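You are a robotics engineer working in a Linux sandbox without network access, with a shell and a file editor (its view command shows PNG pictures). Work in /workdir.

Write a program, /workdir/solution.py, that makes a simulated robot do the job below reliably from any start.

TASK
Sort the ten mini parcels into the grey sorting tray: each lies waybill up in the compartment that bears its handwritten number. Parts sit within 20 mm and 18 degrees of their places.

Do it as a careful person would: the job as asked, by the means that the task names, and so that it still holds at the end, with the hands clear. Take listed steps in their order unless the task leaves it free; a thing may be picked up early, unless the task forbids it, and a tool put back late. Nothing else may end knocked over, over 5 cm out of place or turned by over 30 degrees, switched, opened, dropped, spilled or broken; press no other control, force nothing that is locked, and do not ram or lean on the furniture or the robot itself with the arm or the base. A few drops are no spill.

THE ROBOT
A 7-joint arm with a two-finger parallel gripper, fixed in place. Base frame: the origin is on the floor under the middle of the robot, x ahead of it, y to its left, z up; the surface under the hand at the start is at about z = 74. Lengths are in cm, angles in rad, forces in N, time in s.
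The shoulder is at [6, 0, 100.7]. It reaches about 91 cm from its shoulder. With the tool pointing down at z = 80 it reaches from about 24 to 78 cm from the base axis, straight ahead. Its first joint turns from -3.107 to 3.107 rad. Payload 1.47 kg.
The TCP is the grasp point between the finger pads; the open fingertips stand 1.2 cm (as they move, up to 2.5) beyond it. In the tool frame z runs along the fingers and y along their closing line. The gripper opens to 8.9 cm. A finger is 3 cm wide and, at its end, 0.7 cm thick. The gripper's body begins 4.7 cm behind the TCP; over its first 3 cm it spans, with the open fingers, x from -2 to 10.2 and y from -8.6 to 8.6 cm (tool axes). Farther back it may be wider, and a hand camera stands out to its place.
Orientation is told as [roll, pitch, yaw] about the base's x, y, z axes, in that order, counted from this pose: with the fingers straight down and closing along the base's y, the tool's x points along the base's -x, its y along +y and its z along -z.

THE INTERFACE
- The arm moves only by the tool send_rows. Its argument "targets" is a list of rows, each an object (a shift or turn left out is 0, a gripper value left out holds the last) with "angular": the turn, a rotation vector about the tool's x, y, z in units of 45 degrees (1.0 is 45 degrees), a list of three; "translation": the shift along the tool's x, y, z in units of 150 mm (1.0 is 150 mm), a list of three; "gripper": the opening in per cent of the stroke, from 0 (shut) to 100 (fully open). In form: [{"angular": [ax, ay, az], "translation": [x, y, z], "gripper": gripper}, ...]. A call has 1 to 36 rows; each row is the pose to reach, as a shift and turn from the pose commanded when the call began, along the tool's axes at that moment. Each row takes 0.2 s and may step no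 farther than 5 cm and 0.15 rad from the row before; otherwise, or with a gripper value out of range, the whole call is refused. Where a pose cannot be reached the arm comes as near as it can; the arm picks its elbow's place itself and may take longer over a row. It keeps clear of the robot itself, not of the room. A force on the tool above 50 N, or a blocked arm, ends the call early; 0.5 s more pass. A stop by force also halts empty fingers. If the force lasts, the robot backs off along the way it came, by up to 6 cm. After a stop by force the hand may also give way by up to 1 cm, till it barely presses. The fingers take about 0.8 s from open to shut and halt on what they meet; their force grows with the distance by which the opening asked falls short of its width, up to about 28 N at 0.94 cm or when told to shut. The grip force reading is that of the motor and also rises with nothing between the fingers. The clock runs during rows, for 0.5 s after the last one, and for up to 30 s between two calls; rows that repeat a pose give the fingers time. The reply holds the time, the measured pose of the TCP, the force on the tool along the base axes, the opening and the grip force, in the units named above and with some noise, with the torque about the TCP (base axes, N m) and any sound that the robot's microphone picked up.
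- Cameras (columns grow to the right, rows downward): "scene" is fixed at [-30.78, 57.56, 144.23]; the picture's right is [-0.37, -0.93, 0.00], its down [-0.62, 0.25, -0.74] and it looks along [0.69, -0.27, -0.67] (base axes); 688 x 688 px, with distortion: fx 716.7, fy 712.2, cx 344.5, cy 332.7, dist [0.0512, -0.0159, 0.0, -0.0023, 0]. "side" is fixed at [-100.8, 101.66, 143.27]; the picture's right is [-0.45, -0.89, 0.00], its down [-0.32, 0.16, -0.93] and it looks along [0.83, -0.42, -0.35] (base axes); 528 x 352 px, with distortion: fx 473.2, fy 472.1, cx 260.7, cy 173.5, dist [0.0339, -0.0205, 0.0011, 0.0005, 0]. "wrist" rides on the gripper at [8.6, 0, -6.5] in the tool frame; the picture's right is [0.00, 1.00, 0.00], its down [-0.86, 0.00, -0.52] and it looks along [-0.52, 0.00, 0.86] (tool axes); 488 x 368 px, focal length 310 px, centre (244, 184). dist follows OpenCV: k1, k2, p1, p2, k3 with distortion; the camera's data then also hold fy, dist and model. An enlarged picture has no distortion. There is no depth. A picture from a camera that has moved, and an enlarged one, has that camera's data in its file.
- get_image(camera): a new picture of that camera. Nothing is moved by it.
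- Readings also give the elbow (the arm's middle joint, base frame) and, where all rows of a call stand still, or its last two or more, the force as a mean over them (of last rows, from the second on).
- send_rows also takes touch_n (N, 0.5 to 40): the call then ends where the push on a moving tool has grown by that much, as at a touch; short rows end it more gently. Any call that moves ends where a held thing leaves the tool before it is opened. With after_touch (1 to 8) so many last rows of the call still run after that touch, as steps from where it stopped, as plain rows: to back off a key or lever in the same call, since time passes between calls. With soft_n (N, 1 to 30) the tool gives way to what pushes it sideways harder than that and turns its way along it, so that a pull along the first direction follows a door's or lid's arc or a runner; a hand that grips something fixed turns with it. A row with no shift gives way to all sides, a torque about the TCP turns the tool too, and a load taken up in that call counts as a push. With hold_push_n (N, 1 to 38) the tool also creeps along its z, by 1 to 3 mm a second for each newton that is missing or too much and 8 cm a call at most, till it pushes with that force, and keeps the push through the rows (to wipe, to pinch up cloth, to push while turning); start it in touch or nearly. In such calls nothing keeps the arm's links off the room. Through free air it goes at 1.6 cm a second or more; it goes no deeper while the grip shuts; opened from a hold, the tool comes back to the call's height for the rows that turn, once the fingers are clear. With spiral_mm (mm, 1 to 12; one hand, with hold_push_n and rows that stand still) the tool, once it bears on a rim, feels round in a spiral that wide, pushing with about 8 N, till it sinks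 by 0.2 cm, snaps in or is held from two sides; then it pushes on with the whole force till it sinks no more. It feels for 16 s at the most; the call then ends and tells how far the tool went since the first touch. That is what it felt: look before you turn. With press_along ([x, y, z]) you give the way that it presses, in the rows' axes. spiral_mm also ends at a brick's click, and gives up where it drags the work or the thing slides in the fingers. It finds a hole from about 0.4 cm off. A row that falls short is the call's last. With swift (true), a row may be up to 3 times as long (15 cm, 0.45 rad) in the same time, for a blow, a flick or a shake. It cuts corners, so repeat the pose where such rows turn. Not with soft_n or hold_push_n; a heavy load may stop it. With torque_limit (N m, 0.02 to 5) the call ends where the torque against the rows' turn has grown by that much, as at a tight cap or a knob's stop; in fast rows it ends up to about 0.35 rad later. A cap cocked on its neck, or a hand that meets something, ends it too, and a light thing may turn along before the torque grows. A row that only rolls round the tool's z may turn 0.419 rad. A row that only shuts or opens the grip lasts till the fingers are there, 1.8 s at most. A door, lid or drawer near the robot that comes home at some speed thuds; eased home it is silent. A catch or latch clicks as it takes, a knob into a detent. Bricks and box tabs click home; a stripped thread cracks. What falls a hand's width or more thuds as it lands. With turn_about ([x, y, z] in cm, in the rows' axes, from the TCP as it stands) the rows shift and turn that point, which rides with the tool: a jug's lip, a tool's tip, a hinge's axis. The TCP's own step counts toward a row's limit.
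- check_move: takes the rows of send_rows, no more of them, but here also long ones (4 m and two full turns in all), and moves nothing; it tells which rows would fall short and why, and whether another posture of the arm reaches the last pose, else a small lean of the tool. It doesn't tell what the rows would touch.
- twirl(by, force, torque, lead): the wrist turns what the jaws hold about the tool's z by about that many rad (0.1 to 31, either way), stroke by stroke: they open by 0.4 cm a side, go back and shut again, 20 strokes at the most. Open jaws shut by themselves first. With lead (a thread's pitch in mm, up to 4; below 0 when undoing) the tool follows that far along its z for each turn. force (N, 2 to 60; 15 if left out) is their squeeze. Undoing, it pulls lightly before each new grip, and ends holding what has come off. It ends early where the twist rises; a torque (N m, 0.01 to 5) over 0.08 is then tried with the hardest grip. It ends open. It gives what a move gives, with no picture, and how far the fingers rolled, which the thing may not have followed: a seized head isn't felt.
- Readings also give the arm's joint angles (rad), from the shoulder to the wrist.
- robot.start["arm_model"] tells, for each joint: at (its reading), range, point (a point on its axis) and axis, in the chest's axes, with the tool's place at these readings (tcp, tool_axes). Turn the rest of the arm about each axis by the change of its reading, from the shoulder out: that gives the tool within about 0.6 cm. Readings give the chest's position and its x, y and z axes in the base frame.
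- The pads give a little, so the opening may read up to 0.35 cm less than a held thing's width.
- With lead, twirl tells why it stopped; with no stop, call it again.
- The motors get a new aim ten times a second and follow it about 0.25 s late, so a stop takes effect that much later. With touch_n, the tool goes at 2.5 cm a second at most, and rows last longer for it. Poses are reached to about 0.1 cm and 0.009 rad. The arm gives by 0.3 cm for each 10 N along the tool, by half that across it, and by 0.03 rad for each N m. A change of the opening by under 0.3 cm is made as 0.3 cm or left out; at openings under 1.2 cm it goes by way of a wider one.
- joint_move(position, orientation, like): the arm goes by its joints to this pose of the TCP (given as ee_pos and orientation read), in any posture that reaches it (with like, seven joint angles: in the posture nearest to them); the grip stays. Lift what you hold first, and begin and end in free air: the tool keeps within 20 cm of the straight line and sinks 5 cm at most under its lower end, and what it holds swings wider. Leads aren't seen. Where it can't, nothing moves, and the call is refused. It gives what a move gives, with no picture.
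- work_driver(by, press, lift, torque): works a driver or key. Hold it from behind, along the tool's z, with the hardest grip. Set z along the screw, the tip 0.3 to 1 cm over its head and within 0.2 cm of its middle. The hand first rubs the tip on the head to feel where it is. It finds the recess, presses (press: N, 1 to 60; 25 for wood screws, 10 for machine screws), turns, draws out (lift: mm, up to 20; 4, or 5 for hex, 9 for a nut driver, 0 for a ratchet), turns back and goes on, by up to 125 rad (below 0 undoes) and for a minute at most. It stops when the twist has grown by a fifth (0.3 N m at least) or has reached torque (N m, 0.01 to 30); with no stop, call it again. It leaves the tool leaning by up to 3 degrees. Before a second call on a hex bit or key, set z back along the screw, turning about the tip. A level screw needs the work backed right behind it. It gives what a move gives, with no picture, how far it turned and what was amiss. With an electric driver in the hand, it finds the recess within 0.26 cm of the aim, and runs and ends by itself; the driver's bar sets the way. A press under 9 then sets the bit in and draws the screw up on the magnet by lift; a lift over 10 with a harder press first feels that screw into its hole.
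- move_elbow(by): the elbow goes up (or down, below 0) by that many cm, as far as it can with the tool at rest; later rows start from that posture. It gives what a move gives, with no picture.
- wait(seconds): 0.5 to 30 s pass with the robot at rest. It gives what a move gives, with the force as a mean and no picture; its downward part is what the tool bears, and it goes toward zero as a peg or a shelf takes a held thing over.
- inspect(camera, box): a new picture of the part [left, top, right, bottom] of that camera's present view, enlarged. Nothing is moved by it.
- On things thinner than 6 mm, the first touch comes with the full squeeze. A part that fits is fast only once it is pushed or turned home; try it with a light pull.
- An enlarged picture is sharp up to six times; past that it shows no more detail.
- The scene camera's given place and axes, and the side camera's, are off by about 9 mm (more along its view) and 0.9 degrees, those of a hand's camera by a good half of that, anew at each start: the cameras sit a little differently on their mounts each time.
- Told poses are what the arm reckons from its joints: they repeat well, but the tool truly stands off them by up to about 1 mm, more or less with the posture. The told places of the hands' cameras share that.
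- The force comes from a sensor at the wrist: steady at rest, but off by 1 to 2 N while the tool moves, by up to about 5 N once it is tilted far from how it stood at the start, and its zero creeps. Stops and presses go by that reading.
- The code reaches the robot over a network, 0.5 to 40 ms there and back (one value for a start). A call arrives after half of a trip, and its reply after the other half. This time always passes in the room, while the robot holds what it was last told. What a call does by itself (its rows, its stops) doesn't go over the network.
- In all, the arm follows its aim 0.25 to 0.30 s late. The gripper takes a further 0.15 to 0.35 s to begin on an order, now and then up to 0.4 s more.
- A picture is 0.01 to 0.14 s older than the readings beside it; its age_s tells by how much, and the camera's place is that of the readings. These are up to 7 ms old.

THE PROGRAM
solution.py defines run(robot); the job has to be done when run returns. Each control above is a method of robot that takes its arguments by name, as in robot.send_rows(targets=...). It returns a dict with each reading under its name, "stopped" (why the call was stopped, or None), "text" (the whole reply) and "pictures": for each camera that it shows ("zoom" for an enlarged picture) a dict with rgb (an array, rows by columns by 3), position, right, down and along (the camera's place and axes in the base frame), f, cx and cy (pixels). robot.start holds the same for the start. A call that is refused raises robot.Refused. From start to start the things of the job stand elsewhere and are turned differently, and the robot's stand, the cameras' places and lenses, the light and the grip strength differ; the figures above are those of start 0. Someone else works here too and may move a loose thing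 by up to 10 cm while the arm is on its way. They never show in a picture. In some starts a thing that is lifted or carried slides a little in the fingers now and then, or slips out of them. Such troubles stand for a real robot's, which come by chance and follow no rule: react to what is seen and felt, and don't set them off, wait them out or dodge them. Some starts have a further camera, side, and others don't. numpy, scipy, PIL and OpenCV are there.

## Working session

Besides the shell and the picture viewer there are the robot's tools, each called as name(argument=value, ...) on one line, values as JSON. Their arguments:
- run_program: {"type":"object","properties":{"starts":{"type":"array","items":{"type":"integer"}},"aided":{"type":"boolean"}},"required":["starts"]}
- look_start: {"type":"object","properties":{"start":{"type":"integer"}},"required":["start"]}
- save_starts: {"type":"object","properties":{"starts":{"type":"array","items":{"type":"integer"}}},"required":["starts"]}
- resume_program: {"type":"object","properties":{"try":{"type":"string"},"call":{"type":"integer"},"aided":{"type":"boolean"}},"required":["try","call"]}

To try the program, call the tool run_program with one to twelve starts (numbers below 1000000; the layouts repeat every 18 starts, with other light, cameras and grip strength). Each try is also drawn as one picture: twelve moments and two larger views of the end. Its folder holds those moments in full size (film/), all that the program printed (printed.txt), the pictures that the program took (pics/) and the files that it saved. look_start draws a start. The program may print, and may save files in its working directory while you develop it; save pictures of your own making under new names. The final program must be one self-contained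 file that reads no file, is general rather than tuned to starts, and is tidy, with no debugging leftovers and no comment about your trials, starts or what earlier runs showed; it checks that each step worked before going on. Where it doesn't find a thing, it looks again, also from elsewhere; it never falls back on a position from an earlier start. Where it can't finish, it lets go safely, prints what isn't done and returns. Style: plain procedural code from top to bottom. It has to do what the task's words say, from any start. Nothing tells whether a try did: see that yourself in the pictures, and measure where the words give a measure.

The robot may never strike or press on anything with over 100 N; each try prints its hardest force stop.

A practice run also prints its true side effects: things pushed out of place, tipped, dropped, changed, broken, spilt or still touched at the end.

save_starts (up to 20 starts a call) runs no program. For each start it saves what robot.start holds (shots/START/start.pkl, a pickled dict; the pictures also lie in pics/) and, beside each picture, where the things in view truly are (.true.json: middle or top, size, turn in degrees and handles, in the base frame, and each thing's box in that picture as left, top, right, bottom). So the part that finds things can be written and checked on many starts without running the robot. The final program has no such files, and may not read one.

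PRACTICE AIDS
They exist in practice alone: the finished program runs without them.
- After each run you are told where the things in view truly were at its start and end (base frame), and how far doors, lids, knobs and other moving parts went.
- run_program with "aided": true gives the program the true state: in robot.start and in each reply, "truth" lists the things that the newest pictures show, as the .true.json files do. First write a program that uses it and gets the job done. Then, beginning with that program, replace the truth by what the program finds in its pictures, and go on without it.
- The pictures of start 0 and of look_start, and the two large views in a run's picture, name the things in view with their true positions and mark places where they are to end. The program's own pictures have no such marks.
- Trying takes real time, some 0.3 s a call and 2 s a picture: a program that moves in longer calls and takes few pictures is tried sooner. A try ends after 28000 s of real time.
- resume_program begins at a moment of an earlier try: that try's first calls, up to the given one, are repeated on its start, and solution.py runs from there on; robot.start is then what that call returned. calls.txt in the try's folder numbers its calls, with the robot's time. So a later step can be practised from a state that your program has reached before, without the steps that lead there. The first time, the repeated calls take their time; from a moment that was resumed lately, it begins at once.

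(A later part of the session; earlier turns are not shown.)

View /workdir/runs/008_start14/film.png

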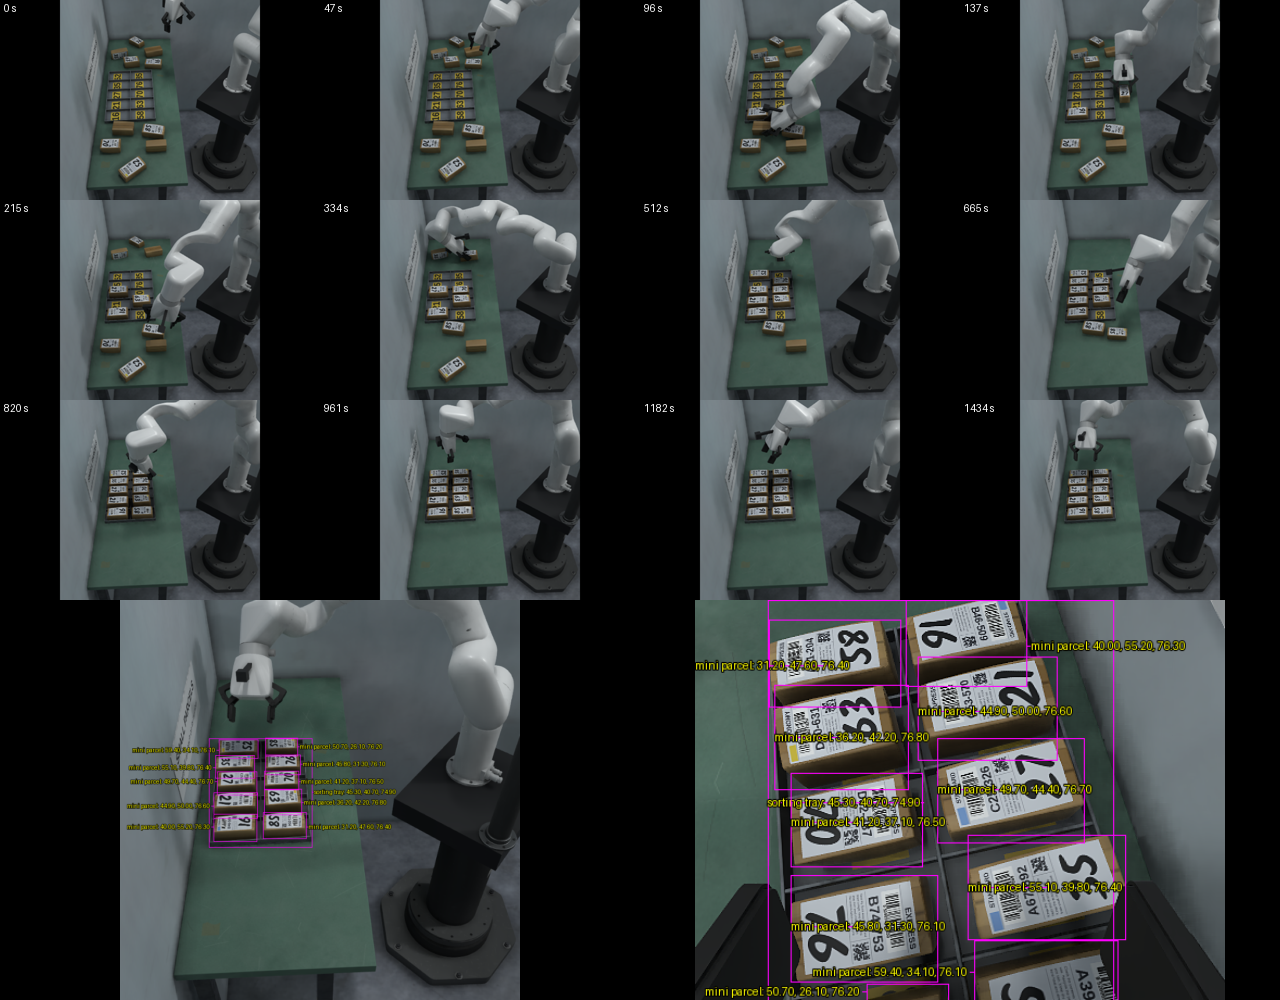

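```bash
cd /workdir; ls runs/008_start14 | head; ls runs/008_start14/pics | wc -l; wc runs/008_start14/log.txt; head -150 runs/008_start14/log.txt | cut -c1-220
```

```text
calls.txt
film
film.png
log.txt
pics
pics.pkl
printed.txt
solution.py
840
 1000 14209 77165 runs/008_start14/log.txt
[   39 c42]   refit 13 views good 246 share 0.90 moved 0.07 0.01 [10.76  5.59  3.13]
[   39 c42]   refit 13 views good 384 share 0.90 moved 0.14 0.00 [8.96 5.5  4.66]
[   39 c42]   refit 13 views good 316 share 0.93 moved 0.13 0.00 [10.24  5.51  3.68]
[   39 c42]   refit 13 views good 376 share 0.92 moved 0.10 0.00 [9.61 5.27 4.49]
[   39 c42]   refit 13 views good 323 share 0.93 moved 0.07 0.03 [9.93 5.45 3.63]
[   39 c42]   refit 13 views good 239 share 0.93 moved 0.14 0.01 [10.47  5.39  4.33]
[   40 c42]   refit 13 views good 175 share 0.88 moved 0.13 0.02 [9.44 5.26 3.16]
[   40 c42]   refit 13 views good 287 share 0.95 moved 0.06 0.02 [8.72 5.1  4.01]
[   40 c42]   refit 13 views good 210 share 0.90 moved 0.14 0.02 [9.96 4.73 4.05]
[   40 c42]   refit 13 views good 213 share 0.94 moved 0.10 0.03 [8.94 4.98 3.58]
[   40 c42] bearings corr [0.38 0.   1.74] [-0.13  0.74  0.2 ] floor 73.96 table [42.44 37.28] [102.11  39.9    2.4 ] tray [45.29 40.7  74.91] [-0.73  4.39  2.15] [85, 76, 70, 63, 58, 52, 35, 27, 21, 16]
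[   40 c42]     #? tb(-44.8,2.2) z1.56 up[-0. -0.  1.] size[10.76  5.59  3.13]
[   40 c42]     #? tb(24.3,4.4) z2.33 up[0. 0. 1.] size[8.96 5.5  4.66]
[   40 c42]     #? tb(-26.3,-6.8) z1.84 up[ 0. -0.  1.] size[10.24  5.51  3.68]
[   40 c42]     #? tb(-24.3,6.8) z2.25 up[-0.  0.  1.] size[9.61 5.27 4.49]
[   40 c42]     #? tb(22.8,-8.3) z1.82 up[-0.  0.  1.] size[9.93 5.45 3.63]
[   40 c42]     #? tb(34.2,-8.6) z2.17 up[0. 0. 1.] size[10.47  5.39  4.33]
[   40 c42]     #? tb(45.3,1.7) z1.58 up[-0.  0.  1.] size[9.44 5.26 3.16]
[   40 c42]     #? tb(-33.5,11.9) z2.00 up[-0.  0.  1.] size[8.72 5.1  4.01]
[   40 c42]     #? tb(32.5,11.9) z2.37 up[-0.  1. -0.] size[9.96 4.73 4.05]
[   40 c42]     #? tb(-34.7,-7.8) z2.49 up[-0.  1. -0.] size[8.94 4.98 3.58]
[   40 c42] STUDY #? tb(22.8,-8.3) z1.82 up[-0.  0.  1.] size[9.93 5.45 3.63] n 10
[   48 c49]   refit 3 views good 201 share 0.96 moved 0.10 0.01 [9.89 5.42 3.64]
[   48 c50] study -> #16 tb(22.8,-8.4) z1.82 up[-0.  0.  1.] size[9.89 5.42 3.64] misfit [0.08 0.31]
[   49 c50]   plan 0.2s grasps 79 goals 330 tray True -> grasp [35.  0.  0.] 1.3 open 7.6 cost -0.9 goal [-15.28   9.96   3.32] up [-0. -0.  1.] hand [42. -0.  0.] level 2.7
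[   55 c53]   refit 1 views good 120 share 1.00 moved 0.16 0.01 [9.89 5.42 3.64]
[   62 c58]   hold shift [-0.08  0.06  0.33] turn [-0.1  0.8 -0.7] gap 5.32 fit 71 0.80
[   62 c58]   plan 0.2s grasps 1 goals 330 tray True -> grasp [35.  0.  0.] 1.3 open 7.6 cost -0.9 goal [-15.28   9.96   3.32] up [-0. -0.  1.] hand [42. -0. -1.] level 2.7
[   69 c60]   hold shift [0.   0.01 0.06] turn [-0.8  0.5  0.1] gap 5.32 fit 49 0.61
[   75 c63]   extra send_rows {'stopped in row 9': "the force on the tool changed by as much as was asked; the commanded pose now lies on the row's line, as far along as the tool got"}
[   75 c63]   lowered True dz -0.06 dxy [ 0.04 -0.03] touch [ 1.57  0.99 -0.83  1.37  0.75  1.09  3.05]
[   78 c67]   refit 1 views good 111 share 0.93 moved 0.14 0.04 [9.89 5.42 3.64]
[   78 c67] placed True #16 tb(-15.3,9.9) z2.21 up[-0.01  0.03  1.  ] size[9.89 5.42 3.64] sorted True [ 0.11 -0.04  1.91]
[   78 c67] STUDY #? tb(-24.3,6.8) z2.25 up[-0.  0.  1.] size[9.61 5.27 4.49] n 10
[   85 c74]   refit 3 views good 172 share 0.82 moved 0.17 0.03 [9.6  5.16 4.64]
[   85 c74] study -> #? tb(-24.1,6.7) z2.32 up[-0. -0. -1.] size[9.6  5.16 4.64] misfit None
[   86 c74]   plan 0.1s grasps 24 goals 364 tray False -> grasp [-143.   -0.   50.] 3.4 open 7.4 cost 0.1 goal [-19.56 -12.95   6.  ] up [-1.  0.  0.] hand [-139.    0.  -40.] level 3.0
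[   89 c77]   refit 1 views good 69 share 0.99 moved 0.15 0.02 [9.6  5.16 4.64]
[   94 c82]   hold shift [0.06 0.04 0.05] turn [-1.4  0.2  0.5] gap 5.24 fit 24 0.77
[   94 c82]   plan 0.1s grasps 1 goals 364 tray False -> grasp [-143.   -0.   50.] 3.4 open 7.4 cost 0.1 goal [-19.56 -12.95   6.  ] up [-1.  0.  0.] hand [-140.   -1.  -40.] level 3.0
[   99 c84]   hold shift [0.19 0.01 0.28] turn [ 0.6 -2.2  0. ] gap 5.19 fit 21 0.81
[  104 c87]   extra send_rows {'stopped in row 6': "the force on the tool changed by as much as was asked; the commanded pose now lies on the row's line, as far along as the tool got"}
[  104 c87]   lowered True dz 0.31 dxy [0.06 0.05] touch [0.79 0.73 0.42 1.55 0.03 1.51 0.47]
[  107 c91]   refit 1 views good 65 share 0.93 moved 0.12 0.03 [9.6  5.16 4.64]
[  107 c91] placed True #? tb(-19.5,-13.1) z4.80 up[-1.  0.  0.] size[9.6  5.16 4.64] sorted False 
[  107 c91] STUDY #? tb(-19.5,-13.1) z4.80 up[-1.  0.  0.] size[9.6  5.16 4.64] n 10
[  119 c98]   refit 3 views good 193 share 0.92 moved 0.38 0.03 [9.5  5.2  4.49]
[  119 c98] study -> #? tb(-19.6,-12.7) z4.75 up[-1.  0.  0.] size[9.5  5.2  4.49] misfit None
[  121 c98]   plan 0.2s grasps 127 goals 50 tray False -> grasp [ 41.  -0. -50.] 3.4 open 7.4 cost -0.1 goal [ -5.56 -12.95   3.44] up [ 0. -0.  1.] hand [-49.   0.  40.] level 3.0
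[  127 c101]   refit 1 views good 29 share 0.54 moved 0.08 0.02 [9.5  5.2  4.49]
[  133 c106]   hold shift [0.11 0.   0.1 ] turn [-0.5 -1.7  0.1] gap 5.19 fit 10 0.42
[  133 c106]   plan 0.1s grasps 1 goals 50 tray False -> grasp [ 41.   0. -50.] 3.4 open 7.4 cost -0.1 goal [ -5.56 -12.95   3.44] up [ 0. -0.  1.] hand [-49.  -0.  42.] level 3.0
[  140 c108]   hold shift [0.03 0.02 0.02] turn [-0.1  1.1  0.2] gap 5.19 fit 21 0.95
[  145 c111]   extra send_rows {'stopped in row 8': "the force on the tool changed by as much as was asked; the commanded pose now lies on the row's line, as far along as the tool got"}
[  145 c111]   lowered True dz 0.12 dxy [-0.01  0.01] touch [ 0.85  0.26 -0.22  2.42  1.07  0.9  -2.53]
[  149 c115]   refit 1 views good 51 share 0.94 moved 0.22 0.01 [9.5  5.2  4.49]
[  149 c115] placed True #? tb(-5.3,-12.9) z2.24 up[0. 0. 1.] size[9.5  5.2  4.49] sorted False 
[  149 c115] STUDY #? tb(-5.3,-12.9) z2.24 up[0. 0. 1.] size[9.5  5.2  4.49] n 10
[  156 c122]   refit 3 views good 195 share 0.93 moved 0.07 0.01 [9.69 5.22 4.46]
[  156 c123] study -> #27 tb(-5.3,-13.0) z2.23 up[0. 0. 1.] size[9.69 5.22 4.46] misfit [0.07 0.17]
[  158 c123]   plan 0.2s grasps 56 goals 330 tray True -> grasp [132.   0.   0.] 2.4 open 7.4 cost -1.3 goal [-0.89 10.34  3.73] up [-0. -0.  1.] hand [42. -0.  0.] level 2.7
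[  164 c126]   refit 1 views good 118 share 1.00 moved 0.12 0.01 [9.69 5.22 4.46]
[  171 c131]   hold shift [-0.22  0.05  0.5 ] turn [0.2 0.4 0.3] gap 5.19 fit 42 0.69
[  171 c131]   plan 0.2s grasps 1 goals 330 tray True -> grasp [132.   0.  -0.] 2.4 open 7.4 cost -1.3 goal [-0.89 10.34  3.73] up [-0. -0.  1.] hand [43.  0. -0.] level 2.7
[  176 c133]   hold shift [0.02 0.02 0.06] turn [-0.2  0.7 -0.1] gap 5.19 fit 44 0.65
[  183 c136]   lowered True dz -0.33 dxy [ 0.09 -0.05] no touch [ 1.07  0.74 -0.35  1.56  0.3   0.87  3.02]
[  188 c140]   refit 1 views good 113 share 0.96 moved 0.17 0.03 [9.69 5.22 4.46]
[  188 c140] placed True #27 tb(-0.8,10.2) z2.62 up[0.02 0.01 1.  ] size[9.69 5.22 4.46] sorted True [0.12 0.07 2.32]
[  188 c140] STUDY #? tb(24.3,4.4) z2.33 up[0. 0. 1.] size[8.96 5.5  4.66] n 10
[  195 c147]   refit 3 views good 182 share 0.87 moved 0.23 0.01 [8.93 5.5  4.73]
[  195 c148] study -> #63 tb(24.3,4.2) z2.37 up[-0.  0.  1.] size[8.93 5.5  4.73] misfit [0.1  0.27]
[  197 c148]   plan 0.2s grasps 88 goals 330 tray True -> grasp [-132.   -0.    0.] 2.4 open 7.7 cost -1.3 goal [-7.77 -1.74  3.87] up [-0. -0.  1.] hand [-138.    0.   -0.] level 2.7
[  200 c151]   refit 1 views good 92 share 0.79 moved 0.09 0.01 [8.93 5.5  4.73]
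[  207 c156]   hold shift [-0.1   0.06  0.34] turn [-0.5  1.1  0.9] gap 5.48 fit 46 0.81
[  207 c156]   plan 0.2s grasps 1 goals 330 tray True -> grasp [-132.   -0.    0.] 2.4 open 7.7 cost -1.3 goal [-7.77 -1.74  3.87] up [-0. -0.  1.] hand [-137.   -1.   -1.] level 2.7
[  213 c158]   hold shift [0.   0.02 0.02] turn [-0.7  0.3  0.3] gap 5.48 fit 48 0.72
[  221 c161]   extra send_rows {'stopped in row 10': "the force on the tool changed by as much as was asked; the commanded pose now lies on the row's line, as far along as the tool got"}
[  221 c161]   lowered True dz -0.04 dxy [-0.03  0.07] touch [ 0.76  0.43  0.19  2.02 -0.07  0.71  0.23]
[  225 c165]   refit 1 views good 104 share 0.90 moved 0.13 0.03 [8.93 5.5  4.73]
[  225 c165] placed True #63 tb(-7.8,-1.6) z2.70 up[ 0.   -0.03  1.  ] size[8.93 5.5  4.73] sorted True [-0.12 -0.05  2.4 ]
[  225 c165] STUDY #? tb(-26.3,-6.8) z1.84 up[ 0. -0.  1.] size[10.24  5.51  3.68] n 10
[  232 c172]   refit 3 views good 188 share 0.87 moved 0.17 0.01 [10.11  5.52  3.82]
[  233 c173] study -> #58 tb(-26.2,-7.0) z1.91 up[0. 0. 1.] size[10.11  5.52  3.82] misfit [0.12 0.24]
[  234 c173]   plan 0.2s grasps 64 goals 330 tray True -> grasp [-151.   -0.    0.] 1.8 open 7.7 cost -1.1 goal [-15.36  -1.94   3.41] up [-0. -0.  1.] hand [-138.    0.   -0.] level 2.7
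[  236 c176]   refit 1 views good 114 share 0.92 moved 0.06 0.01 [10.11  5.52  3.82]
[  242 c181] TROUBLE the fingers did not close on the parcel
[  242 c181] STUDY #? tb(-33.5,11.9) z2.00 up[-0.  0.  1.] size[8.72 5.1  4.01] n 10
[  248 c188]   refit 3 views good 161 share 0.90 moved 0.13 0.01 [8.72 5.1  4.13]
[  248 c189] study -> #70 tb(-33.3,11.9) z2.06 up[-0.  0.  1.] size[8.72 5.1  4.13] misfit [0.07 0.15]
[  249 c189]   plan 0.2s grasps 41 goals 330 tray True -> grasp [ 40.   0. -10.] 1.8 open 7.3 cost -1.0 goal [-0.58 -1.55  3.56] up [0. 0. 1.] hand [-138.    0.  -10.] level 6.0
[  253 c192]   refit 1 views good 104 share 0.96 moved 0.19 0.00 [8.72 5.1  4.13]
[  258 c197]   hold shift [-0.18  0.06  0.28] turn [ 0.8 -1.3  0.3] gap 4.99 fit 38 0.48
[  258 c197]   plan 0.1s grasps 1 goals 330 tray True -> grasp [ 40.  -0. -10.] 1.8 open 7.3 cost -1.0 goal [-0.58 -1.55  3.56] up [0. 0. 1.] hand [-137.    1.   -9.] level 6.0
[  270 c199]   hold shift [-0.09  0.01 -0.03] turn [ 0.9 -1.4 -0. ] gap 4.99 fit 29 0.55
[  279 c202]   extra send_rows {'stopped in row 8': "the force on the tool changed by as much as was asked; the commanded pose now lies on the row's line, as far along as the tool got"}
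[  279 c202]   lowered True dz 0.14 dxy [0.01 0.05] touch [ 1.35  0.55 -0.58  1.91  0.35  0.92 -0.17]
[  283 c206]   refit 1 views good 93 share 0.86 moved 0.46 0.02 [8.72 5.1  4.13]
[  283 c206] placed True #70 tb(-0.6,-1.1) z2.26 up[ 0.01 -0.01  1.  ] size[8.72 5.1  4.13] sorted True [-0.45  0.02  1.96]
[  283 c206] STUDY #? tb(34.2,-8.6) z2.17 up[0. 0. 1.] size[10.47  5.39  4.33] n 10
[  291 c213]   refit 3 views good 202 share 0.91 moved 0.11 0.01 [10.46  5.22  4.37]
[  291 c213] study -> #? tb(34.1,-8.6) z2.18 up[ 0. -0. -1.] size[10.46  5.22  4.37] misfit None
[  292 c213]   plan 0.2s grasps 53 goals 792 tray False -> grasp [-126.   -0.   50.] 3.4 open 7.4 cost -0.1 goal [29.44 -5.95  6.43] up [-1.  0.  0.] hand [-139.    0.  -40.] level 3.0
[  295 c216]   refit 1 views good 69 share 0.93 moved 0.16 0.01 [10.46  5.22  4.37]
[  303 c221]   hold shift [0.06 0.06 0.36] turn [ 0.2 -1.7  0.4] gap 5.13 fit 27 0.75
[  303 c221]   plan 0.2s grasps 1 goals 792 tray False -> grasp [-126.    0.   50.] 3.4 open 7.4 cost -0.1 goal [29.44 -5.95  6.43] up [-1.  0.  0.] hand [-139.   -0.  -38.] level 3.0
[  309 c223]   hold shift [-0.03  0.02  0.08] turn [ 0.6 -2.4  0. ] gap 5.13 fit 25 0.76
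[  314 c226]   extra send_rows {'stopped in row 10': "the force on the tool changed by as much as was asked; the commanded pose now lies on the row's line, as far along as the tool got"}
[  314 c226]   lowered True dz -0.04 dxy [-0.01  0.05] touch [ 0.34  0.92 -0.01  1.13 -0.22  1.68 -0.35]
[  316 c229]   extra send_rows {'out of reach, approached as far as the arm can': 'row 2 (row 2: the arm is stretched; short by 2.0 cm and 0.0 rad)'}
[  316 c229]   follow stopped None {} off 1.96 0.00 [ 0.38  1.25 -0.05  0.36 -0.2   2.1  -0.43]
[  316 c230]   refit 1 views good 68 share 0.92 moved 0.56 0.03 [10.46  5.22  4.37]
[  316 c230] placed True #? tb(29.4,-5.4) z5.23 up[-1.  0. -0.] size[10.46  5.22  4.37] sorted False 
[  316 c230] STUDY #? tb(29.4,-5.4) z5.23 up[-1.  0. -0.] size[10.46  5.22  4.37] n 10
[  322 c237]   refit 3 views good 191 share 0.88 moved 0.24 0.00 [10.53  5.1   4.15]
[  322 c237] study -> #? tb(29.3,-5.2) z5.26 up[-1.  0.  0.] size[10.53  5.1   4.15] misfit None
[  324 c237]   plan 0.2s grasps 96 goals 234 tray False -> grasp [ 42.  -0. -50.] 3.4 open 7.3 cost -0.1 goal [29.44 -5.95  3.28] up [ 0. -0.  1.] hand [41.  0. 40.] level 3.0
[  328 c240]   refit 1 views good 47 share 0.81 moved 0.33 0.03 [10.53  5.1   4.15]
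[  332 c245]   hold shift [-0.12  0.01  0.19] turn [-1.1 -4.7  0.2] gap 5.13 fit 16 0.57
[  332 c245]   plan 0.2s grasps 1 goals 234 tray False -> grasp [ 43.   0. -50.] 3.4 open 7.3 cost -0.1 goal [29.44 -5.95  3.28] up [ 0. -0.  1.] hand [42. -1. 45.] level 3.0
[  337 c247]   hold shift [ 0.12  0.01 -0.13] turn [ 0.2 -0.9  0.1] gap 5.13 fit 23 0.82
[  341 c250]   extra send_rows {'stopped in row 3': "the force on the tool changed by as much as was asked; the commanded pose now lies on the row's line, as far along as the tool got"}
[  341 c250]   lowered True dz 0.68 dxy [0.02 0.  ] touch [ 0.4   1.2  -0.1   0.78 -0.2   1.91  2.76]
[  342 c252]   extra send_rows {'out of reach, approached as far as the arm can': 'row 3 (row 3: the arm is stretched; short by 0.6 cm and 0.0 rad)'}
[  342 c252]   follow stopped None {'step': 1.0} off 2.27 0.00 [ 0.39  1.37 -0.12  0.42 -0.2   2.09  2.72]
[  343 c253]   extra send_rows {'out of reach, approached as far as the arm can': 'row 1 (row 1: the arm is stretched; short by 2.4 cm and 0.0 rad)'}
[  343 c253]   follow stopped None {} off 4.81 0.00 [ 0.4   1.38 -0.12  0.41 -0.19  2.1   2.72]
[  343 c254]   refit 1 views good 45 share 1.00 moved 0.11 0.01 [10.53  5.1   4.15]
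[  343 c254] placed True #? tb(29.4,-6.1) z2.08 up[ 0. -0.  1.] size[10.53  5.1   4.15] sorted False 
[  343 c254] STUDY #? tb(29.4,-6.1) z2.08 up[ 0. -0.  1.] size[10.53  5.1   4.15] n 10
[  350 c263]   refit 3 views good 221 share 1.00 moved 0.22 0.00 [10.38  5.1   4.33]
[  350 c264] study -> #21 tb(29.6,-6.0) z2.17 up[ 0. -0.  1.] size[10.38  5.1   4.33] misfit [0.1  0.33]
[  352 c264]   plan 0.2s grasps 96 goals 330 tray True -> grasp [42.  0.  0.] 1.8 open 7.3 cost -1.1 goal [-8.09 10.15  3.67] up [0. 0. 1.] hand [42. -0.  0.] level 6.0
[  356 c267]   refit 1 views good 119 share 0.96 moved 0.15 0.01 [10.38  5.1   4.33]
[  360 c272]   hold shift [0.03 0.05 0.34] turn [-0.   0.5  0. ] gap 5.13 fit 61 0.77
[  361 c272]   plan 0.2s grasps 1 goals 330 tray True -> grasp [41. -0.  0.] 1.8 open 7.3 cost -1.1 goal [-8.09 10.15  3.67] up [0. 0. 1.] hand [42. -0. -1.] level 6.0
[  366 c274]   hold shift [ 0.04  0.01 -0.04] turn [-0.   0.1  0.1] gap 5.13 fit 42 0.58
[  373 c277]   extra send_rows {'stopped in row 9': "the force on the tool changed by as much as was asked; the commanded pose now lies on the row's line, as far along as the tool got"}
[  373 c277]   lowered True dz -0.14 dxy [0.02 0.01] touch [ 1.32  0.83 -0.56  1.46  0.49  0.98  3.04]
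[  376 c281]   refit 1 views good 109 share 0.88 moved 0.12 0.05 [10.38  5.1   4.33]
[  376 c281] placed True #21 tb(-8.2,10.1) z2.52 up[ 0.01 -0.05  1.  ] size[10.38  5.1   4.33] sorted True [ 0.03 -0.1   2.22]
[  376 c281] STUDY #? tb(-44.8,2.2) z1.56 up[-0. -0.  1.] size[10.76  5.59  3.13] n 10
[  382 c288]   refit 3 views good 179 share 0.90 moved 0.12 0.01 [10.75  5.69  3.11]
[  382 c289] study -> #52 tb(-44.7,2.3) z1.55 up[0. 0. 1.] size[10.75  5.69  3.11] misfit [0.12 0.22]
[  383 c289]   plan 0.2s grasps 40 goals 330 tray True -> grasp [-101.   -0.   10.] 1.3 open 7.9 cost -0.1 goal [13.51 10.72  3.45] up [-0. -0.  1.] hand [-138.    0.   10.] level 5.6
[  386 c294]   refit 1 views good 114 share 1.00 moved 0.05 0.00 [10.75  5.69  3.11]
[  391 c299]   hold shift [-0.06  0.07  0.21] turn [2.5 1.2 0. ] gap 5.52 fit 69 0.86
[  391 c299]   plan 0.1s grasps 1 goals 330 tray True -> grasp [-101.    0.   10.] 1.3 open 7.9 cost -0.1 goal [13.51 10.72  3.45] up [-0. -0.  1.] hand [-138.    2.    9.] level 5.6
[  398 c301]   hold shift [-0.02  0.    0.  ] turn [ 0.1 -0.5  0.2] gap 5.52 fit 67 0.76
[  404 c304]   extra send_rows {'stopped in row 9': "the force on the tool changed by as much as was asked; the commanded pose now lies on the row's line, as far along as the tool got"}
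[  404 c304]   lowered True dz -0.37 dxy [0.02 0.07] touch [ 0.75  0.63 -0.2   1.77  0.18  0.59 -0.28]
```

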